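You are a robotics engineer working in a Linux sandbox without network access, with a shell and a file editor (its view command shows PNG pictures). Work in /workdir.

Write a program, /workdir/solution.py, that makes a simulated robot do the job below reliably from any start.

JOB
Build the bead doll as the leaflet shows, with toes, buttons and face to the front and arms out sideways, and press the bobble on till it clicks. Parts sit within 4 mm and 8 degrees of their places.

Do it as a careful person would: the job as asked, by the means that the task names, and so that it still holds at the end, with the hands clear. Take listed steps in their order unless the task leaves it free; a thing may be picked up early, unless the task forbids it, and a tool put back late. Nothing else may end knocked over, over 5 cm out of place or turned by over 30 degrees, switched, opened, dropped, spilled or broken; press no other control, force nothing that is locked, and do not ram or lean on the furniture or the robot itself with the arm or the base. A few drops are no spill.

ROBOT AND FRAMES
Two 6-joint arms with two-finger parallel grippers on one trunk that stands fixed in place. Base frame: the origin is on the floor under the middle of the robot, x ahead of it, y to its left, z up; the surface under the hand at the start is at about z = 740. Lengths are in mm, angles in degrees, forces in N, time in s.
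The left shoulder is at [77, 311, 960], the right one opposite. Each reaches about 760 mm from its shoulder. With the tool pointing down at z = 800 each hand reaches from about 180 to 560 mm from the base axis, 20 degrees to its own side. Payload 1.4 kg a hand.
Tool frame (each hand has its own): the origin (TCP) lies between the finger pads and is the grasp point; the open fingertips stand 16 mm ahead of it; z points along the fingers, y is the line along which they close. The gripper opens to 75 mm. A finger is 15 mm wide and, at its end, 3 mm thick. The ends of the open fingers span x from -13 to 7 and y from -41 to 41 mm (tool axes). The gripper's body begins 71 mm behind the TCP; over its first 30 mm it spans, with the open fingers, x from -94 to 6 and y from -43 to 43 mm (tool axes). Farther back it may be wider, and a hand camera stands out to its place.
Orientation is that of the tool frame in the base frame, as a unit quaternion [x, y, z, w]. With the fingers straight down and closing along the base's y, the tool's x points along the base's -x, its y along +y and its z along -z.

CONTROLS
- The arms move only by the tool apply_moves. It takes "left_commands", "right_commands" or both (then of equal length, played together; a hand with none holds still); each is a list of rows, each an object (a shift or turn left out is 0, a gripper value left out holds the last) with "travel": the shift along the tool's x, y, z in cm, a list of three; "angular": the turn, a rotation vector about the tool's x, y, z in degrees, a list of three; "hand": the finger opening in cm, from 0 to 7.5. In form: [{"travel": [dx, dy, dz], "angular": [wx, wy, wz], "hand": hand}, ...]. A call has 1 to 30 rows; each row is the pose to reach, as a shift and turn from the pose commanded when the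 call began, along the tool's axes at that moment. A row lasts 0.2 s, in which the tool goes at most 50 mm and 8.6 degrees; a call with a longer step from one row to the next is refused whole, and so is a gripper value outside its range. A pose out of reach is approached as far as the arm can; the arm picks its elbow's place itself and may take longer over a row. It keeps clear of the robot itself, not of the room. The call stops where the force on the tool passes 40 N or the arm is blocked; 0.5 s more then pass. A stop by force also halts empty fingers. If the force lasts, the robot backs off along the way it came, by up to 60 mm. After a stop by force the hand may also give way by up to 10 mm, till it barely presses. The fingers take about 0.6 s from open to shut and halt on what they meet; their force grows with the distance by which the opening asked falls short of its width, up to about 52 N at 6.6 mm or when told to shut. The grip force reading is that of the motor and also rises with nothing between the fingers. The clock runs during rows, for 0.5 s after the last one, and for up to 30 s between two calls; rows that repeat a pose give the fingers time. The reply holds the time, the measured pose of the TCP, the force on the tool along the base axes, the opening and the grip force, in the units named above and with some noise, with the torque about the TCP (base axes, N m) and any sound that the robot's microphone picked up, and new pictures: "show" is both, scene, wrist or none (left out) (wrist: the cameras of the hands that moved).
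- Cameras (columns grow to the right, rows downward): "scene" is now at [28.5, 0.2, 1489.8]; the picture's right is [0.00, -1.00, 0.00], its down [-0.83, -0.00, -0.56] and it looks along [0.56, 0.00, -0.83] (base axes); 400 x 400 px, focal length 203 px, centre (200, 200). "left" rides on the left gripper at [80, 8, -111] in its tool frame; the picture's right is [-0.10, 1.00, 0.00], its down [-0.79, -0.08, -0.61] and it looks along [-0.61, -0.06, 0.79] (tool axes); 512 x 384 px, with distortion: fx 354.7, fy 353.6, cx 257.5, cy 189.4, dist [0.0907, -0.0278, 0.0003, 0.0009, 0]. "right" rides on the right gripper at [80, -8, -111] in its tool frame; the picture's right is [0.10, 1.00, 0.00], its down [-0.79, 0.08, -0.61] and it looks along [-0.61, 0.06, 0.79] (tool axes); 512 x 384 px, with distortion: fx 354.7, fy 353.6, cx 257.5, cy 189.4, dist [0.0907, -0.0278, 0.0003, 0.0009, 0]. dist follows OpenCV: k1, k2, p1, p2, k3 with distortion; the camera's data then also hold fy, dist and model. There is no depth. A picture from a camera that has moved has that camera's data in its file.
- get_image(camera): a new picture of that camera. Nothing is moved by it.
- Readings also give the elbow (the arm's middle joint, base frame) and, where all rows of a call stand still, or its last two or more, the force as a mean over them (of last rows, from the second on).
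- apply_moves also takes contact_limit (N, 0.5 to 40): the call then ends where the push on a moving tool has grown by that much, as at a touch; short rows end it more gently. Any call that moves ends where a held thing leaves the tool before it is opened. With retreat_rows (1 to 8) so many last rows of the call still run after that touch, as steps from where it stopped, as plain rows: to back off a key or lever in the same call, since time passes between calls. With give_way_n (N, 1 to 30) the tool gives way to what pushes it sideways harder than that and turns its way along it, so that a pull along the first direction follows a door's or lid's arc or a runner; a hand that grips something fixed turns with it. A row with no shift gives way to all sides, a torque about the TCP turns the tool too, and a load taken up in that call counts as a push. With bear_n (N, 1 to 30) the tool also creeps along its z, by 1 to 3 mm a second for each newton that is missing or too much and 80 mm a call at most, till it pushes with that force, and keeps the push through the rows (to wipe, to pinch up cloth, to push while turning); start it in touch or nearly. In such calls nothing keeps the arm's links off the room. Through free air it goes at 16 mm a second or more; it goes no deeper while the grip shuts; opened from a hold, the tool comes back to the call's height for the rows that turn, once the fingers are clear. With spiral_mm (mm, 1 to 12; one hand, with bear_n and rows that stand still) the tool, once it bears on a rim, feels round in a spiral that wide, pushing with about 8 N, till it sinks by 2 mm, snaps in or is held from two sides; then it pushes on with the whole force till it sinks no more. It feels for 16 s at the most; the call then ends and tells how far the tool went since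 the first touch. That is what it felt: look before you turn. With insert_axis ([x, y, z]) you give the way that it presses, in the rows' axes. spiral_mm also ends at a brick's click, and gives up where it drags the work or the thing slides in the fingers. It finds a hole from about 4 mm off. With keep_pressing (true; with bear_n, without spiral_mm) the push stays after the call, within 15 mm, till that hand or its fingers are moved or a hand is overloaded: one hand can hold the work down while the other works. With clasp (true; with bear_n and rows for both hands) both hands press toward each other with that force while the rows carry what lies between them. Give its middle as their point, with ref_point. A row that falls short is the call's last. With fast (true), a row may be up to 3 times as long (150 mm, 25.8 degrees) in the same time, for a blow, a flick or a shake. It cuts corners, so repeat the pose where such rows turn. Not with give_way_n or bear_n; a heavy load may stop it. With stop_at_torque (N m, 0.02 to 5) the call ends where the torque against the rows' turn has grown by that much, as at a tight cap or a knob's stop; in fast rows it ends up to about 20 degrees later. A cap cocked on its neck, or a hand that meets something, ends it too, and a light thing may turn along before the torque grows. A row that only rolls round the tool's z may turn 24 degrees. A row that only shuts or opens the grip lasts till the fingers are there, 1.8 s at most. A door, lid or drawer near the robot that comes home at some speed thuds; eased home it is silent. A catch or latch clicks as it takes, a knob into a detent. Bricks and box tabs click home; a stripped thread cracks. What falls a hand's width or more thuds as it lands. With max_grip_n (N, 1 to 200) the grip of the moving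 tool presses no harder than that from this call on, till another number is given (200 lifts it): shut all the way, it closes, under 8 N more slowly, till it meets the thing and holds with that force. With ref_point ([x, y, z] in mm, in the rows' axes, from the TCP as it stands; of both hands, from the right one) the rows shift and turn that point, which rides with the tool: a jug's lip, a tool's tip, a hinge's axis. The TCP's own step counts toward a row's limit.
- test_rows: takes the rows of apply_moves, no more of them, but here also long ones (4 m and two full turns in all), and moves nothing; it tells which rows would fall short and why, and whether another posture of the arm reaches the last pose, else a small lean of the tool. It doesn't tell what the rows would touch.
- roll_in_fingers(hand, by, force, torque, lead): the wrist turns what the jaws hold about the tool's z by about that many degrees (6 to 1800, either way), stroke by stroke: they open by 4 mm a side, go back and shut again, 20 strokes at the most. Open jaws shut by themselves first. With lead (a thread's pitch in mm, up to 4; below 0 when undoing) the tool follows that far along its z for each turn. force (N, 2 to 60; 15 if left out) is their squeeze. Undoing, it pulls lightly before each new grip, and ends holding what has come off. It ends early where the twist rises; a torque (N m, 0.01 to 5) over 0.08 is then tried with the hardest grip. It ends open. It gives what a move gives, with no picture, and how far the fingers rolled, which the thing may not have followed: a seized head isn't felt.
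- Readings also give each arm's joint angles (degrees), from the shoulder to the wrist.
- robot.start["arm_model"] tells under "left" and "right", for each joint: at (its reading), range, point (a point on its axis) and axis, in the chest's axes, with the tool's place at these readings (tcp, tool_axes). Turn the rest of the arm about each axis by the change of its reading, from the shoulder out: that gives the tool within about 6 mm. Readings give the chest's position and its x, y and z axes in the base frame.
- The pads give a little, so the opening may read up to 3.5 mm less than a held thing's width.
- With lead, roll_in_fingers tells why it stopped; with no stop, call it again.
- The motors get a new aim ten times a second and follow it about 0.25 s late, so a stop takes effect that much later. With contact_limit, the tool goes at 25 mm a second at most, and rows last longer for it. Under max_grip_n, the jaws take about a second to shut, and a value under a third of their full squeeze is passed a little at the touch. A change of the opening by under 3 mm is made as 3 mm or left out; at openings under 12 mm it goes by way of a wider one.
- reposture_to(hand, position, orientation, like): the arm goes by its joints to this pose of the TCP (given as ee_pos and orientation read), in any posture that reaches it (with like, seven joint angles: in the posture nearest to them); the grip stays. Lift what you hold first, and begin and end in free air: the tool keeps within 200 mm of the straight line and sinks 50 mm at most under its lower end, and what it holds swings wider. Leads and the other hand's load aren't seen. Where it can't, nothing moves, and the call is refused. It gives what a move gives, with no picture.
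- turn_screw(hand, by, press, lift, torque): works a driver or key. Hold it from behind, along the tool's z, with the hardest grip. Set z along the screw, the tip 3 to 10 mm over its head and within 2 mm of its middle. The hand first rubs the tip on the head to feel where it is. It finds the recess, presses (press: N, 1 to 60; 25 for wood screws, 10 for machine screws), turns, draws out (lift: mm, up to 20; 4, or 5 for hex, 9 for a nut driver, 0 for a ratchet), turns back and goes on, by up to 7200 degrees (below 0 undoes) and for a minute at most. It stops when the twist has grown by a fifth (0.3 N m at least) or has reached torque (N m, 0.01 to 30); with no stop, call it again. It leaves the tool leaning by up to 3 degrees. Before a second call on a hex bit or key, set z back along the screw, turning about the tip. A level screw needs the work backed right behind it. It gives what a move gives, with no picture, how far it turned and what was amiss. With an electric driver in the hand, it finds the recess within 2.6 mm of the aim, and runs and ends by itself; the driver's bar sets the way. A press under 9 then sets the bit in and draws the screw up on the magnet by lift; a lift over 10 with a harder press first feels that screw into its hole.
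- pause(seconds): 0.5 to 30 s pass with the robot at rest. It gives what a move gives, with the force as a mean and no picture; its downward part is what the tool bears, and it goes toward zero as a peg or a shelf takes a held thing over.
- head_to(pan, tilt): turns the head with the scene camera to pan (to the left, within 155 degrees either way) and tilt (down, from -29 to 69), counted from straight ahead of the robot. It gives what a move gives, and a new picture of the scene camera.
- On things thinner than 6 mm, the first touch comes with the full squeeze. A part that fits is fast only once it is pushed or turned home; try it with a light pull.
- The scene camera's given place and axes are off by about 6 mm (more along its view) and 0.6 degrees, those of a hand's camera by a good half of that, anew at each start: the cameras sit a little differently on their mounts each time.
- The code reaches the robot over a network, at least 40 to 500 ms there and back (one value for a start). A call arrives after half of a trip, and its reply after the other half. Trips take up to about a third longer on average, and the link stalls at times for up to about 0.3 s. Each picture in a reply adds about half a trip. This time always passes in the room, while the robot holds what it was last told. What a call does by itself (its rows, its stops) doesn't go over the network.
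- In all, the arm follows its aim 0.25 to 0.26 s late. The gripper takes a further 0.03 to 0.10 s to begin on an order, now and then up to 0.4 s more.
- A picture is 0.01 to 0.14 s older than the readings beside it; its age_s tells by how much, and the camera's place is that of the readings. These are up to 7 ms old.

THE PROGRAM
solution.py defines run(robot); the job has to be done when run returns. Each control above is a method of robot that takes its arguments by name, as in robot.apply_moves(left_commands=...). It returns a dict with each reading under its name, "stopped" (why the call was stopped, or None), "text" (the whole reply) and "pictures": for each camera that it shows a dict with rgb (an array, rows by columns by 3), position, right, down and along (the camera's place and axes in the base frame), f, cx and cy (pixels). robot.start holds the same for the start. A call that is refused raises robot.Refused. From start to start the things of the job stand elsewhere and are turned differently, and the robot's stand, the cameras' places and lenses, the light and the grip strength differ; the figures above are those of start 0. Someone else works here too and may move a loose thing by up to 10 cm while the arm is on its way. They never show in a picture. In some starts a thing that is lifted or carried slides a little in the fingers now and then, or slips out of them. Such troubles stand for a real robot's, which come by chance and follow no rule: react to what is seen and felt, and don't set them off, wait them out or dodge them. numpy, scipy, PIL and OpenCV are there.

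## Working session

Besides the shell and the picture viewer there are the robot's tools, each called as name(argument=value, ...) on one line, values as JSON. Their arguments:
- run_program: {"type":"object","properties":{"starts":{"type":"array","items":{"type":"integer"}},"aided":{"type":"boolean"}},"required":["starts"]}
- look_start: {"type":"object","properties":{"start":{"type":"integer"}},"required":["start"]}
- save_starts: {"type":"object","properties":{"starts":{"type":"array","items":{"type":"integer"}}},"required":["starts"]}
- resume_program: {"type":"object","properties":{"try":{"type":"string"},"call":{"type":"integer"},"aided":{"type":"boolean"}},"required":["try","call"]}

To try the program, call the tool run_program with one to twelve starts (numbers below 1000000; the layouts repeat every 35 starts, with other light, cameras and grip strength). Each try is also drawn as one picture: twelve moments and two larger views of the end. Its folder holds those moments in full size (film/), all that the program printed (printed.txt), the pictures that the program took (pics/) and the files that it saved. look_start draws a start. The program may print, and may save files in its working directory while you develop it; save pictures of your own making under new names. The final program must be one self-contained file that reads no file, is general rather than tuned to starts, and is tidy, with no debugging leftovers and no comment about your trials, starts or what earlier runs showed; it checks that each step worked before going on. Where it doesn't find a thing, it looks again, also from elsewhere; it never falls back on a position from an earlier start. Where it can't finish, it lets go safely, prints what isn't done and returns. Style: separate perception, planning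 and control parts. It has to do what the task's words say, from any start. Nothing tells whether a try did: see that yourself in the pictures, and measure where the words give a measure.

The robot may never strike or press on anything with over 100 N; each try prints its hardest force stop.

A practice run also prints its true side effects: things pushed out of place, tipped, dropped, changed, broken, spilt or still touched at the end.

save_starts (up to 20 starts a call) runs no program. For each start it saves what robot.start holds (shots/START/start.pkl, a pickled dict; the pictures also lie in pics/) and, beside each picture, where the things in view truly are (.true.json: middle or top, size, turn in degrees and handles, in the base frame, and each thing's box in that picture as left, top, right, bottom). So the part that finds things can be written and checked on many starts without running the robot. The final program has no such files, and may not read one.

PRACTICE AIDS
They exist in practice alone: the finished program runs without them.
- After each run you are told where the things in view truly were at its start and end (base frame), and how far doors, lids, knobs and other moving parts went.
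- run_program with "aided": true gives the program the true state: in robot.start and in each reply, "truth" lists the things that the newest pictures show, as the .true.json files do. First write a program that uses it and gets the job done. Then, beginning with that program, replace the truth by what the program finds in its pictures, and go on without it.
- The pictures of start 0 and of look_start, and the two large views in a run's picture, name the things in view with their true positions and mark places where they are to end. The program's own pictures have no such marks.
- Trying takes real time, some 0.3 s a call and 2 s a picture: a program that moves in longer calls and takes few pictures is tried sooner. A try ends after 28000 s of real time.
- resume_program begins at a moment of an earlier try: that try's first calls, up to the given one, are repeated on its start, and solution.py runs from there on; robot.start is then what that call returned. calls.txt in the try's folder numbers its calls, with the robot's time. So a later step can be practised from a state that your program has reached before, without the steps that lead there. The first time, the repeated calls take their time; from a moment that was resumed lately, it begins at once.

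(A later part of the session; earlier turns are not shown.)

```bash
cd /workdir; sed -n 1,270p src/planning.py
```

```text
from world import *
from scipy.spatial import cKDTree
from scipy.spatial.distance import cdist
import heapq
# ---- begin
# ======================================================================================
# Planning, part 1: free space and ways through it. The robot is a set of balls (x, y, z, radius).
# ======================================================================================
def balls(points, radius):
    points = np.reshape(points, (-1, 3))
    return np.c_[points, np.full(len(points), radius)]


def thinned(points, spacing):
    return points[np.unique(np.round(points / spacing), axis=0, return_index=True)[1]]


@lru_cache(None)
def finger_balls():
    tip, root = finger_shape(0)[2:]
    return np.vstack([balls(thinned(tip.skin(2.5), 1.8), 0.8), balls(thinned(root.skin(4.5), 4.5), 1.6)])


def hand_balls(side, opening, fine=True):
    camera, half = np.array(CAMERA_BOX[side]), opening / 2
    body = [balls([(-44, 0, z) for z in range(-110, -200, -22)], 36), balls(camera, 22),
            balls(np.linspace((-10, 0, -122), camera, 5), 16)]
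    if not fine:
        return np.vstack([*body, *[balls([(x, sign * (half + y), z) for sign in (-1, 1)], radius) for x, y, z, radius in
                                   ((-5, 2, 2, 17), (-18, 8, -28, 30), (-15, 12, -68, 32), (-70, 12, -70, 34))]])
    finger = finger_balls() + [0, half, 0, 0]
    palm = [(x, y, -77) for x in np.linspace(-88, 0, 9) for y in np.linspace(-half - 19, half + 19, 9)]
    return np.vstack([finger, finger * [1, -1, 1, 1], balls(palm, 13), *body])


def link_balls(arm, q):
    """Balls along the arm, from the foot of its shoulder to the wrist."""
    _, points, axes = arm.chain.forward(q + arm.bend(q))
    foot, shoulder, elbow, knuckle = np.moveaxis(points[..., :4, :], -2, 0)
    wrist, swing = apply(arm.chain.pose(q + arm.bend(q)), np.array([[-44, 0, -166.3]]))[..., 0, :], axes[..., 4, :]
    centres = [foot - 50 * Z, foot, *np.linspace(shoulder, elbow, 7), *np.linspace(elbow, knuckle, 7)[1:],
               (knuckle + wrist) / 2 + 45 * swing, wrist + 60 * swing, wrist]
    return apply(arm.base(), np.stack(centres, -2)), np.array([62] * 3 + [46] * 6 + [42] * 6 + [38] * 3)


class Space:
    """What one arm has to keep clear of: the parts, the furniture, and the robot itself."""

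    AROUND = turn(Z, np.arange(0.0, 360.0, 10.0))[:, :2, 0]

    def __init__(self, world, side, without=(), other_posture=None):
        self.side, self.arm = side, world.arms[side]
        standing = [body for body in world.bodies if body.holder != side and body not in without]
        self.tree = cKDTree(np.vstack([np.zeros(3), *[apply(world.pose_of(body), skin_points(body.kind))
                                                      for body in standing]]))
        corners = [world.pose_of(body)[:2, 3] for body in world.bodies] + [(60, 300), (60, -300), (420, 0)]
        self.extent = (np.array(corners) @ self.AROUND.T).max(0)
        other = world.arms[opposite(side)]
        q = other.q if other_posture is None else other_posture
        hand, (links, radii) = hand_balls(opposite(side), other.opening, False), link_balls(other, q)
        self.other = np.vstack([apply(other.tool(q), hand[:, :3]), links]), np.r_[hand[:, 3], radii]

    def room_gaps(self, points, radii):
        """Clearance to what is not modelled: the leaflet leans back behind the parts, and the robot's stand is near."""
        x, y, z = np.moveaxis(points, -1, 0)
        outside = (points[..., :2] @ self.AROUND.T - self.extent).max(-1)
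        leaflet = np.maximum(0.84 * (75 + 0.65 * (z - TABLE) - outside), z - 1040)
        stand = np.minimum(np.hypot(np.maximum(x - 159, 0), np.maximum(z - 856, 0)), np.maximum(x - 50, np.abs(y) - 130))
        return (np.minimum(leaflet, stand) - radii).min(-1)

    def limbs(self, q, opening):
        """For each posture: the centres of the balls of the hand and then of the arm, and their radii."""
        hand, (links, radii) = hand_balls(self.side, opening, False), link_balls(self.arm, q)
        return apply(self.arm.tool(q), hand[:, :3]), hand[:, 3], links, radii

    def apart(self, q, opening):
        """For each posture: the clearance to the other arm."""
        hand, hand_radii, links, radii = self.limbs(q, opening)
        return self.between(np.concatenate([hand, links[:, 8:]], 1), np.r_[hand_radii, radii[8:]], *self.other)

    def gaps(self, q, opening, load=None, reach=16.0):
        """For each posture: the clearance of the arm and its load to the parts, up to reach, and to the table."""
        fine, (hand, hand_radii, links, link_radii) = hand_balls(self.side, opening), self.limbs(q, opening)
        if load is not None:
            fine = np.vstack([fine, balls(apply(load.place, thinned(skin_points(load.kind), 4.0)), 1.5)])
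        body, radii = np.concatenate([hand, links[:, 8:]], 1), np.r_[hand_radii, link_radii[8:]]
        gaps = np.minimum(self.room_gaps(body, radii), self.between(body, radii, *self.other) - 12)
        own = np.linalg.norm(hand[:, :, None] - links[:, None, :8], axis=-1) - hand_radii[:, None] - link_radii[:8]
        gaps = np.minimum(np.minimum(gaps, own.min((1, 2)) - 4), reach)
        points = apply(self.arm.tool(q), fine[:, :3])
        for group, sizes in ((points[:, fine[:, 3] < 5], fine[fine[:, 3] < 5, 3]),
                             (points[:, fine[:, 3] >= 5], fine[fine[:, 3] >= 5, 3] + 4), (links[:, 8:], link_radii[8:] + 5)):
            live = gaps > 0
            distance = self.tree.query(group[live], distance_upper_bound=reach + sizes.max())[0]
            gaps[live] = np.minimum(gaps[live], (distance - sizes).min(1, initial=reach))
        low = np.minimum((points[..., 2] - (fine[:, 3] + 6) * (fine[:, 3] > 5)).min(1), (links[..., 2] - link_radii).min(1))
        return gaps, low - TABLE

    @staticmethod
    def between(points, radii, others, other_radii):
        distance = cdist(points.reshape(-1, 3), others).reshape(len(points), -1, len(others))
        return (distance - radii[:, None] - other_radii).min((1, 2))


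class Route:
    """The search for a way from one posture to another through free air. The clearance has to grow with the
    distance from both ends, once that is more than narrow. Away from the ends the way keeps to a height."""

    def __init__(self, space, ends, opening, load, narrow, height):
        self.space, self.arm, self.ends, self.opening, self.load = space, space.arm, np.array(ends), opening, load
        self.narrow, self.height, self.chance = narrow, height, np.random.default_rng(0)
        self.end_gaps, self.tools = self.gaps(self.ends), self.arm.tool(self.ends)

    @staticmethod
    def length(a, b):
        return np.linalg.norm((a - b) * [7, 8, 6, 4, 3, 1.5], axis=-1)

    def gaps(self, q):
        return np.minimum(*self.space.gaps(q, self.opening, self.load, 25.0))

    def high(self, q):
        at, tips = self.arm.tool(q)[:, :3, 3], self.tools[:, :3, 3]
        ramps = tips[:, 2] - 12 + 0.7 * np.maximum(cdist(at[:, :2], tips[:, :2]) - 25, 0)
        return at[:, 2] > np.minimum(ramps.min(1), TABLE + self.height)

    def needed(self, q):
        beyond = np.maximum(self.length(q[:, None], self.ends) - self.narrow, 0)
        return np.minimum(20, (self.end_gaps - 2 + 0.05 * beyond).min(1))

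    def free(self, a, b):
        way = np.linspace(b, a, int(self.length(a, b) / 14) + 2)
        return self.high(way).all() and all((self.gaps(way[k::4]) >= self.needed(way[k::4])).all()
                                            for k in range(min(4, len(way))))

    def over(self):
        """A way by one or two postures above the ends, or None."""
        backs = unit(np.cross(Z, self.tools[:, :3, 1]))
        nodes, room = self.arm.posture(np.vstack([shifted(self.tools, Z * up + backs * back) for back in (0, 60)
                                                  for up in (0, 45, 90, 135, 180) if up or back]))
        nodes, known = np.vstack([self.ends, nodes[(room > 2) & self.high(nodes) & (self.gaps(nodes) > 20)]]), {}
        lengths = self.length(nodes[:, None], nodes)
        totals = lengths[0, 2:, None] + 0.8 * lengths[2:, 2:] + lengths[1, 2:]
        for a, b in np.array(np.unravel_index(totals.ravel().argsort(), totals.shape)).T + 2:
            edges = [(0, a), (1, b), (a, b)][:2 + (a != b)]
            if all(known.get(edge, True) for edge in edges):
                for edge in edges:
                    known[edge] = edge in known or self.free(*nodes[list(edge)])
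                    if not known[edge]:
                        break
                else:
                    return [nodes[a], nodes[b], self.ends[1]][int(a == b):]

    def grown(self, rounds):
        """A way by two random trees that grow towards each other, or None."""
        def nearest(tree, q):
            return tree[self.length(np.array([branch[-1] for branch in tree]), q).argmin()]

        trees = [[[end]] for end in self.ends]
        for count in range(rounds):
            own, other = trees[count % 2], trees[1 - count % 2]
            aside = self.chance.uniform(0.3, 1.8) * self.chance.normal([0, -12, -12, 0, 0, 0], [12, 12, 14, 20, 20, 20])
            target = own[0][0] + self.chance.uniform(-0.2, 1.0) * (other[0][0] - own[0][0]) + aside
            target = np.clip(target, self.arm.chain.low + 3, self.arm.chain.high - 3)
            branch = nearest(own, target)
            step = branch[-1] + (target - branch[-1]) * min(1, self.chance.uniform(40, 260) / self.length(target, branch[-1]))
            if self.free(branch[-1], step):
                own.append([*branch, step])
                meeting = nearest(other, step)
                if self.free(step, meeting[-1]):
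                    return self.shortened((own[-1] + meeting[::-1])[::1 - count % 2 * 2])

    def shortened(self, way):
        if len(way) < 3:
            return way[1:]
        skip = next((k for k in range(len(way) - 1, 1, -1) if self.free(way[0], way[k])), 1)
        return [way[skip], *self.shortened(way[skip:])]

    def solve(self, rounds):
        return [self.ends[1]] if self.free(*self.ends) else self.over() or self.grown(rounds)


def viewpoints(world, side, other_posture, targets, across=None, facing=None, near=190.0):
    """Postures from which a hand's camera sees some points well, each with a cost. The line of sight is to be
    at right angles to across, or opposite to facing, if these are given."""
    arm, space, middle = world.arms[side], Space(world, side, (), other_posture), targets.mean(0)
    grid = np.meshgrid(np.arange(0, 360, 15.0), [-30, -15, 0, 15, 30, 45, 60], [22.0, 33.0], [-18.0, 0.0, 18.0],
                       near + np.array([0, 35, 70, 110, 160]))
    heading, pitch, ahead, aside, distance = (values.ravel() for values in grid)
    axes = tool_axes(heading, pitch)
    sight = (axes @ turn(Y, -ahead) @ turn(X, aside))[:, :, 2]
    cameras = middle - distance[:, None] * sight
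    q, room = arm.posture(pose(cameras - axes @ arm.mount()[:3, 3], axes))
    cost = (distance / 100 + np.abs(aside) / 60 + ((sight[:, 2] + 0.5) / 0.35) ** 2 + np.clip(12 - room, 0, 12) / 12
            + np.linalg.norm(q - arm.q, axis=1) / 400)
    if across is not None:
        cost += 3 * (unit(sight[:, :2]) @ unit(across[:2])) ** 2
    if facing is not None:
        cost += 3 * (1 + unit(sight[:, :2]) @ unit(facing[:2]))
    usable = np.flatnonzero((room > 4) & ((ahead < 30) | (aside == 0)))
    usable = usable[np.argsort(cost[usable])][:400]
    other = world.arms[opposite(side)]
    screens = [(other.tool(other_posture), finger_shape(round(other.opening)) + palm_shape(round(other.opening)))]
    screens += [(body.place, bulk(body.kind)) for body in world.bodies
                if not body.holder and 45 < np.linalg.norm(body.place[:3, 3] - middle) < 130]
    found = []
    for batch in np.array_split(usable, len(usable) // 40 + 1):
        for k in batch[np.minimum(*space.gaps(q[batch], OPEN)) > 14] if len(batch) else ():
            offsets = targets - cameras[k]
            hit = cast([(shifted(place, -cameras[k]), solids) for place, solids in screens], unit(offsets))[0]
            hidden = np.mean(hit < np.linalg.norm(offsets, axis=1) - 3)
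            found.append((cost[k] + 5 * hidden + max(0, 60 - space.apart(q[k][None], OPEN)[0]) / 15, k))
        if len(found) > 25:
            break
    return [(cost, side, q[k]) for cost, k in sorted(found)[:4]]


# ======================================================================================
# Planning, part 2: grips, and the fewest moves that bring a part to where it belongs
# ======================================================================================
PAD = np.array([0.0, 0.0, 10.5])
AZIMUTHS = np.arange(0.0, 360.0, 10.0)

# A way to grip: the point between the pads, the width there, the height under which the fingertips may not go,
# how far the fingers may close off the part's x (or y), a lean of the axis that is gripped round, how far the
# fingers stay back, and a cost.
Hold = namedtuple("Hold", "centre width floor off_x off_y lean back cost", defaults=(0, 180, -1, 0, 0, 0))
HOLDS = {
    "shoe": [Hold((0, 0, 8), 20.4, 0, 20), Hold((0, -9.7, 6), 39.8, 0, -1, 0, cost=1.5),
             Hold((0, 0, 8), 21.0, 0, 40, cost=8.0)],
    "stocking": [Hold((0, 0, 24), 18), Hold((0, 0, 11), 18, cost=3.0)],
    "skirt": [Hold((0, 0, 100), 5.8), Hold((0, 0, 125), 5.8, cost=0.4)],
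    "flounce": [Hold((0, 0, 4), 49.7)],
    "sash": [Hold((0, 0, 4), 28.4)],
    "bodice": [Hold((0, 0, 25), 30.8, 0, -1, 50)],
    "arm": [Hold((0, 0, 7.4), 19.2, -9, -1, 40), Hold((0, 0, 7.4), 14.8, -99, 0, lean=90, back=1, cost=1.5),
            Hold((0, 0, 7.4), 17.2, -99, 30, lean=90, back=1, cost=6.0),
            Hold((18, 0, -15.6), 8.4, -99, lean=-9.3, back=2, cost=1.5),
            Hold((18.9, 0, -21), 8.4, -99, lean=-9.3, back=2, cost=1.5),
            Hold((18.2, 0, -17), 8.4, -99, 20, lean=-9.3, back=4.5, cost=5.0)],
    "ruff": [Hold((0, 0, 4), 41)],
    "head": [Hold((0, 0, 15.8), 38)],
    "wig": [Hold((0, 0, 13), 45.8, 0, 20), Hold((0, 0, 22), 44.4, 16, cost=2.0)],
    "hat": [Hold((0, 0, 10), 29.6, 3), Hold((0, 0, 1), 54, -9, cost=6.0)],
    "bobble": [Hold((0, 0, 8.5), 19.4)],
}


class Grips:
    """Poses of the tool in a part's frame, by column (a hold and a pitch) and azimuth."""

    def __init__(self, kind, pitches):
        tools, self.widths, costs = [], [], []
        tree, top = cKDTree(skin_points(kind)), skin_points(kind)[:, 2].max()
        for hold in HOLDS[kind]:
            off_x = np.abs(AZIMUTHS % 180 - 90)
            allowed = (off_x <= hold.off_x) | (90 - off_x <= hold.off_y)
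            hand = hand_balls("left", hold.width + 9)
            for pitch in pitches:
                tool = pose(hold.centre, turn(Y, hold.lean) @ tool_axes(AZIMUTHS, pitch)) @ pose(-PAD - hold.back * Z)
                tips = apply(tool[0], np.array([(x, 0, FINGER[0][0]) for x in FINGER[0][1:3]]))[:, 2]
                tool = shifted(tool, Z * max(0, hold.floor + 1.8 - tips.min()) * (-45 < pitch < 75))
                tool = shifted(tool, Z * min(0, top - 1.8 - tips.max()) * (not -135 < pitch < 135))
                gaps = (tree.query(apply(tool, hand[:, :3]), distance_upper_bound=45)[0] - hand[:, 3]).min(1)
                tools.append(tool)
                self.widths.append(hold.width)
                costs.append(np.where(allowed & (gaps > 1.0), hold.cost + 2 / np.maximum(gaps, 0.1) - 0.5, np.inf))
        self.tools, self.costs = np.array(tools), np.array(costs)


@lru_cache(None)
```

```bash
cd /workdir; sed -n 271,500p src/planning.py
```

```text
def grips(kind, all_round):
    return Grips(kind, np.r_[np.arange(-180.0, 180.0, 10.0) if all_round else np.arange(-30.0, 71.0, 10.0), 45, 55])


class Stop:
    """A pose in which a part can be let go. It is reached straight down from rise, and may drop the last bit.
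    A peg is given as the part that it belongs to and the height of its tip."""

    def __init__(self, place, rise=35.0, cost=0.0, drop=0.0, peg=None):
        self.place, self.rise, self.cost, self.drop, self.peg = place, rise, cost, drop, peg

    def shares_peg(self, other):
        return bool(self.peg and other.peg and self.peg[0] is other.peg[0]
                    and np.linalg.norm(self.place[:2, 3] - other.place[:2, 3]) < 8)


Grasp = namedtuple("Grasp", "cost side grip width")
# A move ends at a stop, or in the air where the other hand takes the part with its own grasp.
Move = namedtuple("Move", "cost grasp place stop drop taker", defaults=(None, 0.0, None))


class Journey:
    """The search for the cheapest sequence of moves of a part, by either hand, by way of stops."""

    LEG = 6.0

    def __init__(self, world, body, start, goals, parking):
        self.world, self.body, self.round = world, body, not KINDS[body.kind].period
        self.spaces = [Space(world, side, [body], parking[opposite(side)]) for side in SIDES]
        table = grips(body.kind, body.fallen or body.kind == "arm")
        self.tools, self.widths, self.grip_costs = table.tools, np.array(table.widths), table.costs
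        if body.holder:
            self.tools = np.vstack([self.tools, (upright((0, 0, 0), AZIMUTHS) @ inverse(body.place))[None]])
            self.widths = np.r_[self.widths, body.width]
            self.grip_costs = np.vstack([self.grip_costs, np.where((AZIMUTHS == 0) | self.round, 0, np.inf)])
        self.start, self.goals = start, goals
        self.stops, self.costs, self.drops, self.checked = [], {}, {}, {}
        self.add([start] * bool(start) + goals)

    def add(self, stops):
        """Cost of each grip of each hand at these stops, as far as reach and earlier trouble go."""
        for stop in stops:
            tools = stop.place @ self.tools
            costs = np.full((2, *self.grip_costs.shape), np.inf)
            likely = np.isfinite(self.grip_costs) & (tools[..., 2, 2] < 0.05) & (np.abs(tools[..., 2, 1]) < 0.45)
            tools = tools[likely]
            pitch = np.degrees(np.arctan2(-tools[:, 2, 0], -tools[:, 2, 2]))
            for k, space in enumerate(self.spaces):
                room = space.arm.posture(np.array([shifted(tools, Z * h) for h in (0, stop.rise + 8)]))[1].min(0)
                cost = (self.grip_costs[likely] + ((pitch - 25) / 55) ** 2) / 2 + 8 / np.maximum(room, 1)
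                for side, tool in self.body.troubles:
                    cost += 3.0 * (side == space.side) * (np.abs((tools - tool)[:, :3] * [1, 1, 1, 0.008]).max((1, 2)) < 0.4)
                costs[k][likely] = np.where(room > (2.5 if self.body.holder else 4), cost, np.inf)
            self.stops.append(stop)
            self.costs[stop], self.drops[stop] = costs, np.zeros(costs.shape)
            self.checked[stop] = ~np.isfinite(costs)

    def check(self, stop, side, column):
        """Add the cost of tight room, for all azimuths of one column."""
        space, picked = self.spaces[side], (side, column, ~self.checked[stop][side, column])
        tools = (stop.place @ self.tools[column])[picked[2]]
        heights = np.r_[np.arange(0, stop.drop + 1, 12.0), stop.drop + min(stop.rise, 20)]
        q = space.arm.posture(np.vstack([shifted(tools, Z * height) for height in heights]))[0]
        gaps, table = (values.reshape(len(heights), -1) for values in space.gaps(q, self.widths[column] + 4, reach=10.0))
        gaps = np.minimum.accumulate(np.where(table > 0.6, gaps, 0)[::-1])[::-1][:-1]
        extra = np.where(gaps > 0.7, 4 / np.maximum(gaps, 0.1) + heights[:-1, None] / 25, np.inf)
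        self.costs[stop][picked] += extra.min(0)
        self.drops[stop][picked] = heights[extra.argmin(0)]
        self.checked[stop][side, column] = True

    def exact(self, stop):
        for side, column in np.argwhere(~self.checked[stop].all(-1)):
            self.check(stop, side, column)
        return self.costs[stop]

    def cheapest(self):
        """The best way by the costs known so far, as (stop, index of the grip) for each taking and leaving."""
        full = np.array([self.costs[stop] for stop in self.stops])
        costs = (full.min(-1, keepdims=True) if self.round else full).reshape(len(self.stops), -1)
        own = np.array([stop.cost for stop in self.stops])
        remaining, onward = np.where([stop in self.goals for stop in self.stops], own, np.inf), {}
        for _ in range(5 if len(self.stops) > len(self.goals) + 1 - bool(self.body.holder) else 0):
            arriving = costs + remaining[:, None]
            leaving = costs + arriving.min(0) + self.LEG + own[:, None]
            for k in np.flatnonzero(leaving.min(1) < remaining - 1e-6):
                if self.stops[k] not in (self.start, *self.goals):
                    remaining[k], onward[k] = leaving[k].min(), leaving[k].argmin()
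        arriving = costs + remaining[:, None]
        shape = (*full.shape[1:3], 1 if self.round else len(AZIMUTHS))
        if self.start:
            grip = (costs[0] + arriving.min(0)).argmin()
            total, visits = costs[0, grip] + arriving[:, grip].min(), [(0, grip)]
        else:
            grip = np.ravel_multi_index((SIDES.index(self.body.holder), shape[1] - 1, 0), shape)
            total, visits = arriving[:, grip].min(), []
        while np.isfinite(total):
            k = arriving[:, grip].argmin()
            visits.append((k, grip))
            if k not in onward:
                break
            grip = onward[k]
            visits.append((k, grip))
        indices = [(self.stops[k], *np.unravel_index(grip, shape)) for k, grip in visits]
        return total, [(stop, (side, column, self.costs[stop][side, column].argmin() if self.round else azimuth))
                       for stop, side, column, azimuth in indices]

    def solve(self):
        """The first move of the best way, or None."""
        while True:
            total, visits = self.cheapest()
            if not np.isfinite(total):
                return None
            unchecked = [(stop, index) for stop, index in visits if not self.checked[stop][index]]
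            for stop, index in unchecked:
                if not self.checked[stop][index]:
                    self.check(stop, *index[:2])
            if not unchecked:
                break
        (_, taken), (stop, left) = visits[0], visits[bool(self.start)]
        grip = self.tools[taken[1:]] if self.start else inverse(self.body.place)
        place = stop.place @ self.tools[left[1:]] @ inverse(grip)
        return Move(total, Grasp(0.0, SIDES[left[0]], grip, self.widths[left[1]]), place, stop, self.drops[stop][left])


@lru_cache(None)
def swept_hand(width):
    """A hand that opens from a width to let a part go: a tree of its fingers' points, and its larger balls."""
    finger = thinned(finger_balls()[finger_balls()[:, 2] > -40, :3], 3.0)
    points = [(finger + Y * (width + slack) / 2) * [1, sign, 1] for sign in (-1, 1) for slack in (0, Relay.SLACK)]
    large = np.vstack([hand_balls(side, width + Relay.SLACK, False) for side in SIDES])
    return cKDTree(np.vstack(points)), large[large[:, 2] < -50]


class Relay:
    """The search for a way to pass a part from hand to hand, as often as needed, between taking and leaving it."""

    SLACK, STAND_OFF, PASS = 16.0, 60.0, 5.5

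    def __init__(self, journey):
        self.journey, self.world, self.body = journey, journey.world, journey.body
        self.chance = np.random.default_rng(len(self.body.troubles))

    def some(self, costs, count):
        """So many cheap grasps for each hand, with some variety."""
        grasps = []
        for side, table in zip(SIDES, costs):
            order = (table + self.chance.uniform(0, 2.5, table.shape)).argsort(None)[:count]
            grasps += [Grasp(table[k], side, self.journey.tools[k], self.journey.widths[k[0]])
                       for k in zip(*np.unravel_index(order, table.shape)) if np.isfinite(table[k])]
        return grasps

    def crowding(self, a, b):
        """The cost of the tight room between two hands that hold the part at once."""
        relative = inverse(a.grip) @ b.grip
        (tree, large), (other_tree, other_large) = swept_hand(a.width), swept_hand(b.width)
        if Space.between(apply(relative, other_large[:, :3])[None], other_large[:, 3], large[:, :3], large[:, 3]) < 15:
            return np.inf
        gap = min(tree.query(apply(relative, other_tree.data), distance_upper_bound=14)[0].min(), 14) - 1
        return 14 / gap + relative[2, 2] / 2 - 0.5 if gap > 3 else np.inf

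    def meeting(self, a, b):
        """A pose of the part in which both hands get at it with room to spare, or None."""
        places = pose(self.chance.uniform((280, -140, 880), (480, 220, 1100), (6000, 3)),
                      Rotation.from_quat(self.chance.normal(size=(6000, 4))).as_matrix())
        places = places[np.linalg.norm(places[:, :2, 3] - self.world.of_kind("plinth")[0].place[:2, 3], axis=1) > 100]
        q, room = zip(*[self.world.arms[grasp.side].posture(places @ grasp.grip @ pose(-back * Z))
                        for grasp in (a, b) for back in (0, self.STAND_OFF)])
        room = np.min(room, 0)
        for k in np.argsort(places[:, 2, 3] / 25 - np.minimum(room, 22))[:25]:
            ways = [Space(self.world, grasp.side, [self.body], other[k]).gaps(own[k][None], grasp.width + self.SLACK)
                    for grasp, own, other in ((a, q[1], q[2]), (b, q[3], q[0])) if room[k] > 8]
            if ways and np.min(ways) > 10:
                return places[k]

    def grasps(self):
        """Grasps to take the part with, to pass it on with, and to leave it with."""
        journey, body = self.journey, self.body
        known = slice(None, -1 if body.holder else None)
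        if body.holder:
            takes = [Grasp(0.0, body.holder, inverse(body.place), body.width)]
        else:
            takes = self.some(journey.exact(journey.start), 30)
        ends = np.min([journey.exact(goal)[:, known] for goal in journey.goals], 0)
        leaves = self.some(ends.min(-1, keepdims=True) + 0 * AZIMUTHS if journey.round else ends, 60)
        middles = []
        for width in np.unique(journey.widths[known]):
            costs = np.where(journey.widths[known, None] == width, journey.grip_costs[known] / 2, np.inf)
            middles += self.some([costs] * 2, 45)
        return takes, middles, leaves

    def cheapest(self, nodes, takes, leaves, links):
        """The cheapest chain of grasps by their numbers, and its cost. Links are costed only when it matters."""
        sides, axes = np.array([node.side for node in nodes]), np.array([node.grip[:3, 2] for node in nodes])
        ahead = np.full(len(nodes), self.PASS + min(nodes[k].cost for k in leaves))
        ahead[leaves], settled = 0, set()
        queue = sorted((nodes[k].cost + ahead[k], True, (k,)) for k in takes)
        while queue:
            total, costed, chain = heapq.heappop(queue)
            last, link = chain[-1], chain[-2:]
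            if last in settled or not np.isfinite(total):
                continue
            if not costed:
                if link not in links:
                    links[link] = self.crowding(*(nodes[k] for k in link))
                heapq.heappush(queue, (total + links[link], True, chain))
            elif last in leaves:
                return total, chain
            else:
                settled.add(last)
                for k in np.flatnonzero((sides != sides[last]) & (axes @ axes[last] < 0.15)):
                    if k not in takes:
                        heapq.heappush(queue, (total - ahead[last] + self.PASS + nodes[k].cost + ahead[k], False, (*chain, k)))
        return np.inf, ()

    def solve(self):
        """The first move of the cheapest chain of grasps in which the hands can meet, or None."""
        takes, middles, leaves = self.grasps()
        nodes, links, places = [*takes, *middles, *leaves], {}, {}
        for _ in range(25 if takes and leaves else 0):
            total, chain = self.cheapest(nodes, range(len(takes)), range(len(nodes) - len(leaves), len(nodes)), links)
            if not chain:
                return None
            for link in zip(chain, chain[1:]):
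                if link not in places:
                    places[link] = self.meeting(*(nodes[k] for k in link))
                if places[link] is None:
                    links[link] = np.inf
                    break
            else:
                return Move(total, nodes[chain[0]], places[chain[:2]], taker=nodes[chain[1]])
```

```bash
cd /workdir; cat src/doll.py src/control.py
```

```text
from planning import *
# ---- begin
# ======================================================================================
# Planning, part 3: where the parts belong, and where they may be put down on the way
# ======================================================================================
# The leaflet's steps: the part, the part whose peg it goes on, its place there, and the height of the peg's tip.
Step = namedtuple("Step", "kind support sideways height tip")
STEPS = [Step("shoe", "plinth", 15, 16.0, 85), Step("stocking", "plinth", 15, 31.0, 85),
         Step("skirt", "plinth", 0, 66.7, 85), Step("flounce", "skirt", 0, 40.2, 175),
         Step("sash", "skirt", 0, 55.2, 175), Step("bodice", "skirt", 0, 64.2, 175),
         Step("arm", "bodice", 27, 19.8, 34.1), Step("ruff", "skirt", 0, 100.0, 175),
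         Step("head", "skirt", 0, 107.5, 175), Step("wig", "skirt", 0, 113.2, 175),
         Step("hat", "skirt", 0, 146.8, 175), Step("bobble", "skirt", 0, 164.5, 175)]
STEP_OF = {step.kind: step for step in STEPS}
# How far up in a hollow part its hole begins.
MOUTHS = {"wig": 26.0}
HOVER = 22.0


class Doll:
    def __init__(self, world):
        self.world, self.clicked = world, False
        self.plinth = world.of_kind("plinth")[0]
        if self.plinth.place[0, 1] < 0:
            world.spin(self.plinth, 180.0, 2.0)
        self.plinth.mounted = True
        self.table_top = ConvexHull([body.place[:2, 3] for body in world.bodies] + [(300, 0), (400, -50), (400, 100)]).equations

    @property
    def parts(self):
        return [self.plinth] + [body for body in self.world.bodies if body.mounted and body is not self.plinth]

    @property
    def front(self):
        return -self.plinth.place[:3, 1]

    def seats(self, kind):
        """The places for a kind of part, each as a stop."""
        step = STEP_OF[kind]
        support = self.world.of_kind(step.support)[0]
        to_front = wrap(yaw_of(self.plinth.place) - yaw_of(support.place))
        free_fall = 0 if KINDS[kind].period or kind == "bobble" else 60
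        return [Stop(support.place @ upright((sign * step.sideways, 0, step.height), to_front + 180.0 * (kind == "arm" and sign < 0)),
                     step.tip - step.height + HOVER, drop=free_fall, peg=(support, step.tip - step.height))
                for sign in ((-1, 1) if step.sideways else (0,))]

    def misfit(self, body):
        """How far a part is from the nearest of its seats: sideways, upwards and in yaw."""
        offset = min((inverse(seat.place) @ self.world.pose_of(body) for seat in self.seats(body.kind)),
                     key=lambda offset: np.linalg.norm(offset[:2, 3]))
        period = KINDS[body.kind].period
        yaw = (yaw_of(offset) + body.front + period / 2) % period - period / 2 if period else 0.0
        return np.hypot(*offset[:2, 3]), offset[2, 3], yaw

    def sits(self, body, height=4.0, angle=8.0):
        if not body.mounted or (body.kind == "bobble" and not self.clicked):
            return False
        _, above, yaw = self.misfit(body)
        return abs(above) < height and abs(yaw) < angle

    def next_kind(self):
        """The first kind in the leaflet's order that wants work. A part is set right more readily before it is covered."""
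        for step, following in zip(STEPS, [*STEPS[1:], None]):
            covered = following and any(body.mounted for body in self.world.of_kind(following.kind))
            bodies = self.world.of_kind(step.kind)
            wanting = [body for body in bodies if not body.mounted
                       or (body.corrections < 4 and not self.sits(body, *((3.6, 6.5) if covered else (2.8, 4.0))))]
            if wanting or len(bodies) < KINDS[step.kind].count:
                return step.kind, sorted(wanting, key=lambda body: (not body.holder, not body.mounted, body.misses, -body.urgency))
        return None, []

    def undone(self):
        return [step.kind for step in STEPS if sum(map(self.sits, self.world.of_kind(step.kind))) < KINDS[step.kind].count]

    def goals(self, body):
        """The seats that no other part has taken, for each way round that the part may sit."""
        taken = [other.place[:2, 3] for other in self.world.of_kind(body.kind) if other.mounted and other is not body]
        turns = (0.0, 180.0) if KINDS[body.kind].period == 180 else (0.0,)
        return [Stop(seat.place @ upright((0, 0, 0), angle - body.front), seat.rise, drop=seat.drop, peg=seat.peg)
                for seat in self.seats(body.kind) if all(np.linalg.norm(seat.place[:2, 3] - at) > 10 for at in taken)
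                for angle in turns]

    def haunts(self, kind):
        """Poses on the doll's pegs in which a part that was let go over them may have come to rest."""
        if not any(body.mounted for body in self.world.of_kind(STEP_OF[kind].support if kind in STEP_OF else None)):
            return []
        yaws = np.arange(0.0, 360.0, 30.0) if kind in SHAPED else [0.0]
        return [seat.place @ upright((0, 0, height), yaw) for seat in self.seats(kind)
                for height in np.arange(0, seat.peg[1], 7.0) for yaw in (yaws if height < 10 else [0.0])]

    def departure(self, body):
        """A part's present pose as a stop, with the height it must be lifted to come off a peg."""
        place = self.world.pose_of(body)
        pegs = [(self.plinth, (0,) if body.kind == "skirt" else (-15, 15), 85)]
        for kind, sideways, tip in (("rest", (-26, 26), 65), ("bodice", (-27, 27), 34.1), ("skirt", (0,), 175)):
            pegs += [(support, sideways, tip) for support in self.world.of_kind(kind) if support is not body]
        for support, sideways, tip in pegs:
            x, y, z = (inverse(self.world.pose_of(support)) @ place)[:3, 3]
            threaded = 5 < z < tip - MOUTHS.get(body.kind, 0) - 3 and tilt_of(place) < 25
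            if threaded and np.hypot(np.abs(x - np.array(sideways)).min(), y) < 4.5:
                return Stop(place, tip - z + HOVER, peg=(support, tip - z))
        return Stop(place)

    def adopt(self, body):
        """A part that was found anew belongs to the doll if it is on one of the pegs that are meant for it."""
        if body.kind in STEP_OF and any(support.mounted for support in self.world.of_kind(STEP_OF[body.kind].support)):
            body.mounted = any(self.departure(body).shares_peg(seat) for seat in self.seats(body.kind))

    def follow_plinth(self, before):
        """The plinth was found at a new place, and what stands on it has gone along."""
        self.plinth.mounted, off = True, wrap(yaw_of(before) - yaw_of(self.plinth.place))
        self.world.spin(self.plinth, *((180.0 * (abs(off) > 90), 2.0) if self.plinth.faced else (off, 10.0)))
        self.plinth.faced = True
        for body in self.parts[1:]:
            body.place, body.misses = self.plinth.place @ inverse(before) @ body.place, 0
        self.world.loosen(self.parts, spread_of(2, 0.02, 0.02, 5))

    def grasped(self, body, side, centre, width):
        """The fingers have closed on a part, and have pushed that point of it to their middle."""
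        body.aloft = bool(body.holder)
        if body.holder:
            self.world.transfer(body, None)
        spread = spread_of(1.0, 0.5, 4.0, 8.0) if body.fallen and not body.aloft else spread_of(0.4, 0.3, 0.6, 3.5)
        self.world.loosen([body], spread, pose(apply(body.place, centre[None])[0]))
        self.world.transfer(body, side)
        self.world.loosen([body], np.diag([0, 3.0, 0, 1.0, 0, 1.0]) ** 2, self.world.arms[side].tool() @ pose(PAD))
        self.world.constrain(lambda place: apply(place, centre[None])[0, 1:2], [body], [0.3])
        body.mounted, body.width = False, width

    def carried(self, body, slip):
        """A held part may have slid between the pads."""
        spread = np.diag([1.0, 0.1, 1.0, 0.3, 1.5, 0.5]) ** 2 * slip ** 2
        self.world.loosen([body], spread, self.world.arms[body.holder].tool() @ pose(PAD))

    def dropped(self, body):
        self.world.put(body, upright((*self.world.pose_of(body)[:2, 3], TABLE)), spread_of(1, 1, 1, 1))
        body.misses = 3

    def released(self, body, support, relative):
        """A part has been let go, and has sunk to its place on a peg or on the table."""
        world = self.world
        world.transfer(body, None)
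        body.fallen, body.mounted = bool(tilt_of(body.place) > 25), bool(support)
        world.loosen([body], spread_of(2.0, 30.0, 2.0, 2.5))
        if support:
            self.rocked()
            world.constrain(lambda own, base: step_between(base @ relative, own)[:5], [body, support], [0.5, 0.5, 1.5, 1.2, 1.2])
        else:
            world.constrain(lambda own: np.r_[own[2, 3] - relative[2, 3], (own[2, :3] - relative[2, :3])[:2] * 57],
                            [body], [2, 8, 8] if body.fallen else [0.15, 0.15, 0.15])
            world.loosen([body], spread_of(4, 0, 0, 8) * body.fallen)

    def rocked(self):
        """Work on the doll may have shifted it, leant its spindle, and turned its beads."""
        self.world.loosen(self.parts, spread_of(0.8, 0.02, 0.02, 0.3))
        upper = [part for part in self.parts if part.kind not in ("plinth", "shoe", "stocking")]
        if upper:
            self.world.loosen(upper, spread_of(0.3, 0.1, 0.5, 0.5), self.world.of_kind("skirt")[0].place)
        for part in self.parts[1:]:
            self.world.loosen([part], spread_of(0.15, 0.05, 0.2, 1.0), part.place)
            part.votes *= 0.3

    def spots(self, body, count=5):
        """Free places on the table, spread over where the hands reach well."""
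        grid = np.stack(np.meshgrid(np.arange(230.0, 600.0, 15.0), np.arange(-260.0, 400.0, 15.0)), -1).reshape(-1, 2)
        grid = grid[(grid @ self.table_top[:, :2].T + self.table_top[:, 2]).max(1) < -5]
        others = [apply(other.place, skin_points(other.kind))[:, :2] for other in self.world.bodies
                  if other is not body and not other.holder]
        room = cKDTree(np.vstack(others)).query(grid)[0] - np.linalg.norm(skin_points(body.kind)[:, :2], axis=1).max()
        room = np.minimum(room, np.linalg.norm(grid - self.plinth.place[:2, 3], axis=1) - 100)
        merit, spots = np.where(room > 8, np.minimum(room, 40) - np.abs(grid[:, 0] - 370) / 12, -np.inf), []
        while len(spots) < count and np.isfinite(merit.max()):
            spots.append(grid[merit.argmax()])
            merit[np.linalg.norm(grid - spots[-1], axis=1) < 85] = -np.inf
        return spots

    def lay_bys(self, body):
        """Stops on the table where a part can be left and gripped anew. An arm cannot stand, and is laid as it lay."""
        if body.kind == "arm":
            lying = pose(axes=body.lay if body.holder else body.place[:3, :3]) @ pose(-middle_of("arm"))
            ways = [(shifted(lying, Z * (1 - apply(lying, skin_points("arm"))[:, 2].min())), 2.0)] * body.fallen
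        else:
            ways = [(np.eye(4), 0.0)] + [(way, 2.0) for way in attitudes(body.kind)[1:] if 70 < tilt_of(way) < 110] * body.fallen
        return [Stop(upright((*spot, TABLE), yaw) @ way, cost=cost) for spot in self.spots(body) for way, cost in ways
                for yaw in (np.arange(0.0, 360.0, 30.0) if KINDS[body.kind].period or cost else [0.0])]

    def burden(self, body):
        """A fallen part that lies on this one, if there is any."""
        cloud = apply(body.place, skin_points(body.kind))
        for other in self.world.bodies:
            if other.fallen and other is not body and not (other.holder or other.misses or body.mounted):
                points = apply(other.place, skin_points(other.kind))
                if points[:, 2].mean() > cloud[:, 2].mean() and cKDTree(cloud[:, :2]).query(points[:, :2])[0].min() < 3:
                    return other

    def neighbour(self, body):
        """The nearest loose part that may be in the fingers' way, if there is any."""
        loose = [(np.linalg.norm(other.place[:2, 3] - body.place[:2, 3]), other.slot.start, other) for other in self.world.bodies
                 if other is not body and other.kind in STEP_OF and not (other.mounted or other.misses or other.holder)
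                 and (other.fallen or other.kind != "arm")]
        return min(loose)[2] if loose and min(loose)[0] < 110 else None

    def plan_aside(self, body, parking):
        """The move that puts a part down at a free place."""
        stops = [stop for stop in self.lay_bys(body)
                 if body.holder or np.linalg.norm(stop.place[:2, 3] - body.place[:2, 3]) > 60]
        return Journey(self.world, body, None if body.holder else self.departure(body), stops, parking).solve() if stops else None

    def allot(self, bodies, parking):
        """Give each of two parts the seat that makes their moves cheapest; the harder one is to go first."""
        moves = [[self.best_move(body, [goal], parking) for goal in self.goals(body)] for body in bodies]
        costs = np.array([[move.cost if move else 100.0 for move in row] for row in moves])
        crossed = int(costs[0, 1] + costs[1, 0] < costs[0, 0] + costs[1, 1])
        for number, body in enumerate(bodies):
            body.seat = number ^ crossed
            body.urgency = costs[number, body.seat] % 100

    def best_move(self, body, goals, parking):
        """The first move to one of some goals: directly if that is easy, else by lay-bys or from hand to hand."""
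        journey = Journey(self.world, body, None if body.holder else self.departure(body), goals, parking)
        moves = [journey.solve()]
        if (not moves[0] or moves[0].cost > Journey.LEG + 2) and body.kind != "arm":
            journey.add(self.lay_bys(body))
            moves.append(journey.solve())
        if not moves[-1] or moves[-1].cost > 2 * Journey.LEG + 2:
            moves.append(Relay(journey).solve())
        return min(filter(None, moves), key=lambda move: move.cost, default=None)

    def plan(self, body, parking):
        """The next move of a part towards its seat. One that is on its peg already is turned or lowered there."""
        here, goals = self.departure(body), self.goals(body)
        own = [Stop(goal.place, 0.0, drop=goal.drop, peg=goal.peg) for goal in goals if here.shares_peg(goal)]
        if own:
            journey = Journey(self.world, body, None if body.holder else Stop(here.place, 0.0), own, parking)
            if KINDS[body.kind].period == 360:
                journey.add([Stop(own[0].place @ upright((0, 0, 0), yaw), 0.0, peg=own[0].peg) for yaw in range(30, 360, 30)])
            move = journey.solve()
            if move or not body.holder:
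                return move
        allotted = body.seat is not None and len(goals) == 2 and self.best_move(body, [goals[body.seat]], parking)
        return allotted or self.best_move(body, goals, parking)
from shapes import *
# ---- begin
# ======================================================================================
# Control: moving an arm with soft, sticky joints. Poses here are as the motors read them.
# ======================================================================================
class Trouble(Exception):
    """A step did not go as planned; the caller may look again and retry."""


class Arm:
    # How far the command must lead a joint before it follows, going up and going down, and more for each N m of load.
    DRAG = np.array([[0.52, 0.43, 0.35, 0.5, 0.85, 0.8], [0.52, 0.66, 0.7, 0.6, 0.85, 0.8]])
    LOAD_DRAG = np.array([0.0, 0.105, 0.1, 0.5, 0.55, 0.0])
    # Scatter of the smallest step that each joint can make.
    SCATTER = np.array([0.08, 0.16, 0.2, 0.14, 0.1, 0.1])
    # Torque of each joint, in N m, for a degree by which the command leads it.
    STIFFNESS = np.array([1.4, 1.4, 1.4, 0.175, 0.175, 0.175])
    SUBSETS = [np.flatnonzero(pick) for pick in np.ndindex(*[2] * 6) if any(pick)]

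    def __init__(self, robot, side):
        self.robot, self.side = robot, side
        self.chain = Chain(robot.start, side)
        self.drag, self.boost, self.heard = self.DRAG.copy(), np.zeros((2, 6)), ""
        self.read(robot.start)
        self.resynchronise()

    def read(self, reply):
        """Take the joint angles from a reply, refined by the tool's pose, which is read more finely."""
        q = np.array(reply[self.side + "_joint angles"])[Chain.JOINTS]
        tool, slope = self.chain.pose(q), self.chain.jacobian(q)
        axes = Rotation.from_quat(reply[self.side + "_orientation"]).as_matrix()
        miss = np.r_[reply[self.side + "_ee_pos"] - tool[:3, 3], rotation_vector(axes @ tool[:3, :3].T), np.zeros(6)]
        noise = np.repeat([0.1, 0.12, 0.05, 0.05], 3)
        self.q = q + np.linalg.lstsq(np.vstack([slope, np.eye(6)]) / noise[:, None], miss / noise, rcond=None)[0]
        self.opening, self.reply = reply[self.side + "_width"], reply

    def rows(self, postures):
        steps = step_between(self.aim_pose, self.chain.pose(np.array(postures)))
        return [{"travel": list(step[:3] / 10), "angular": list(step[3:])} for step in steps]

    def spaced(self, postures, stride=40.0, twist=7.5):
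        """The way through these postures, filled in so that no row is too long."""
        filled = []
        for a, b in zip(postures, postures[1:]):
            count = 1
            while True:
                way = np.linspace(a, b, count + 1)
                tools = self.chain.pose(way)
                steps = step_between(tools[:-1], tools[1:])
                excess = max(np.linalg.norm(steps[:, :3], axis=1).max() / stride,
                             np.linalg.norm(steps[:, 3:], axis=1).max() / twist, np.abs(b - a).max() / count / 10)
                if excess <= 1:
                    break
                count = max(count + 1, int(count * excess))
            filled.extend(way[1:])
        return filled

    def send(self, postures, opening=None, **options):
        """Command these postures one after the other, and note the sounds that are heard."""
        postures = self.spaced([self.aim, *np.clip(postures, self.chain.low + 0.3, self.chain.high - 0.3)], 48, 8.3)
        for first in range(0, len(postures), 30):
            batch = postures[first:first + 30]
            rows = self.rows(batch)
            if opening is not None:
                rows = [dict(row, hand=float(np.clip(opening, 0, OPEN)) / 10) for row in rows]
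            reply = self.robot.apply_moves(**{self.side + "_commands": rows}, **options)
            self.read(reply)
            self.aim, self.aim_pose = batch[-1], self.chain.pose(batch[-1])
            self.heard += str(reply.get("heard") or "")
            if reply["stopped"] or "out of reach" in reply["text"]:
                self.resynchronise()
                if reply["stopped"] or np.abs(self.q - batch[-1]).max() > 4:
                    raise Trouble(f"the {self.side} arm was stopped: {reply['stopped'] or 'out of reach'}")
                return self.send(postures[first + 30:], opening, **options) if postures[first + 30:] else None

    def resynchronise(self):
        """At the start and after a stop the commanded pose is unknown: command the pose that is read."""
        position, orientation, joints = (self.reply[f"{self.side}_{key}"]
                                         for key in ("ee_pos", "orientation", "joint angles"))
        self.aim = self.q.copy()
        self.aim_pose = pose(position, Rotation.from_quat(orientation).as_matrix())
        try:
            self.read(self.robot.reposture_to(hand=self.side, position=position, orientation=orientation, like=joints))
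        except self.robot.Refused:
            pass

    def slack(self, q):
        """The command under which the joints stay at q."""
        return q + (self.drag[0] - self.drag[1]) / 2

    def lead(self, q, motion):
        """The commands under which the joints pass q with that motion."""
        drag = self.drag + self.boost + self.LOAD_DRAG * np.abs(self.chain.load(q))[:, None]
        share = np.clip(np.abs(motion) / 0.03, 0, 1)
        return self.slack(q) * (1 - share) + share * (q + np.where(motion > 0, drag[:, 0], -drag[:, 1]))

    def follow(self, way, stride=40.0, opening=None, **options):
        """Go through the postures, leading each joint by its friction, and relax at the end."""
        way = np.array([self.q, *self.spaced([self.q, *way], stride, min(7.5, stride / 2))])
        way = np.insert(way, -1, (way[-2] + 2 * way[-1]) / 3, axis=0)
        rows, self.boost = self.lead(way[1:], np.diff(way, axis=0)), np.zeros((2, 6))
        self.send([*rows, self.slack(way[-1])], opening, **options)

    def twitch(self, change):
        """Move some joints a little, and learn from how far they went. One that sticks is led farther next time."""
        before, boost = self.q, self.boost
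        self.follow([before + change], stride=3.0)
        for joint in np.flatnonzero(np.abs(change) > 0.05):
            way, wanted = (int(change[joint] < 0), joint), abs(change[joint])
            short = wanted - (self.q - before)[joint] * np.sign(change[joint])
            if short > wanted - 0.12:
                self.boost[way] = min(boost[way] + min(wanted, 0.35), 1.0)
            else:
                self.drag[way] += 0.25 * np.clip(short + boost[way], -0.4, 0.4)
        self.drag = np.clip(self.drag, self.DRAG - 0.5, self.DRAG + 0.7)

    def miss(self, goal, point):
        """Shift and turn that bring a point that rides with the tool to its place at the goal posture."""
        tool, target = self.chain.pose(self.q), self.chain.pose(goal)
        return np.r_[apply(target, point[None])[0] - apply(tool, point[None])[0],
                     rotation_vector(target[:3, :3] @ tool[:3, :3].T)]

    def step(self, goal, point, across, upward, angle):
        """One twitch towards the goal, with no more joints than are worth their scatter."""
        scale = 1 / np.array([across, across, upward, angle, angle, angle])
        miss = scale * self.miss(goal, point)
        slope = scale[:, None] * self.chain.jacobian((self.q + goal) / 2, apply(self.chain.pose((self.q + goal) / 2), point[None])[0])
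        best, change = np.inf, np.zeros(6)
        for joints in self.SUBSETS:
            steps = np.linalg.lstsq(slope[:, joints], miss, rcond=None)[0]
            left = miss - slope[:, joints] @ steps
            cost = left @ left + ((slope[:, joints] * self.SCATTER[joints]) ** 2).sum()
            if cost < best:
                best, change = cost, np.zeros(6)
                change[joints] = steps
        self.twitch(change)

    def settle(self, goal, point, across, upward, angle, tries=12):
        """Twitch until the point is at its place within the tolerances; return the miss as a share of them."""
        for attempt in range(tries + 1):
            miss = self.miss(goal, point)
            worst = max(np.hypot(*miss[:2]) / across, abs(miss[2]) / upward, np.linalg.norm(miss[3:]) / angle)
            if worst < 1 + 0.04 * attempt or attempt == tries:
                return worst
            self.step(goal, point, across, upward, angle)

    def wiggle(self, goal, radius):
        """Go round a posture in small level circles, which lets a hole slide down the tip of a peg."""
        circles = shifted(self.chain.pose(goal), radius * turn(Z, np.arange(0.0, 720.0, 40.0))[:, :, 0])
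        self.follow([*self.chain.solve(circles)[0], goal])

    def press(self, point, most, sound):
        """Push a point that rides with the tool straight down, harder and harder, until that sound is heard.
        Each joint is led by just the torque that the push needs, for the soft wrist would otherwise swing aside."""
        start, trim = self.chain.pose(self.q), np.zeros(6)
        first = apply(start, point[None])[0]
        for force in np.arange(0.0, most, 1.5):
            moved = apply(self.chain.pose(self.q), point[None])[0] - first
            if sound in self.heard or np.hypot(*moved[:2]) > 6 or moved[2] < -14:
                break
            slope, goal = self.chain.jacobian(self.q, first + moved), self.chain.solve(shifted(start, Z * moved[2]))[0]
            trim += 0.7 * (goal - self.q)
            sinking = np.linalg.solve(slope, np.r_[-Z, 0, 0, 0])
            command = self.lead(goal[None], sinking[None])[0] - force * np.degrees(slope[2]) / 1000 / self.STIFFNESS + trim
            self.send([*np.linspace(self.aim, command, 4)[1:], command, command])
        self.send(np.linspace(self.aim, self.slack(self.q), 8)[1:])

    def set_fingers(self, opening, force=None):
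        options = {} if force is None else {"max_grip_n": force}
        self.send([self.aim] * 3, opening, **options)

    def picture(self):
        self.send([self.aim], show="wrist")
        return self.reply["pictures"][self.side]
```

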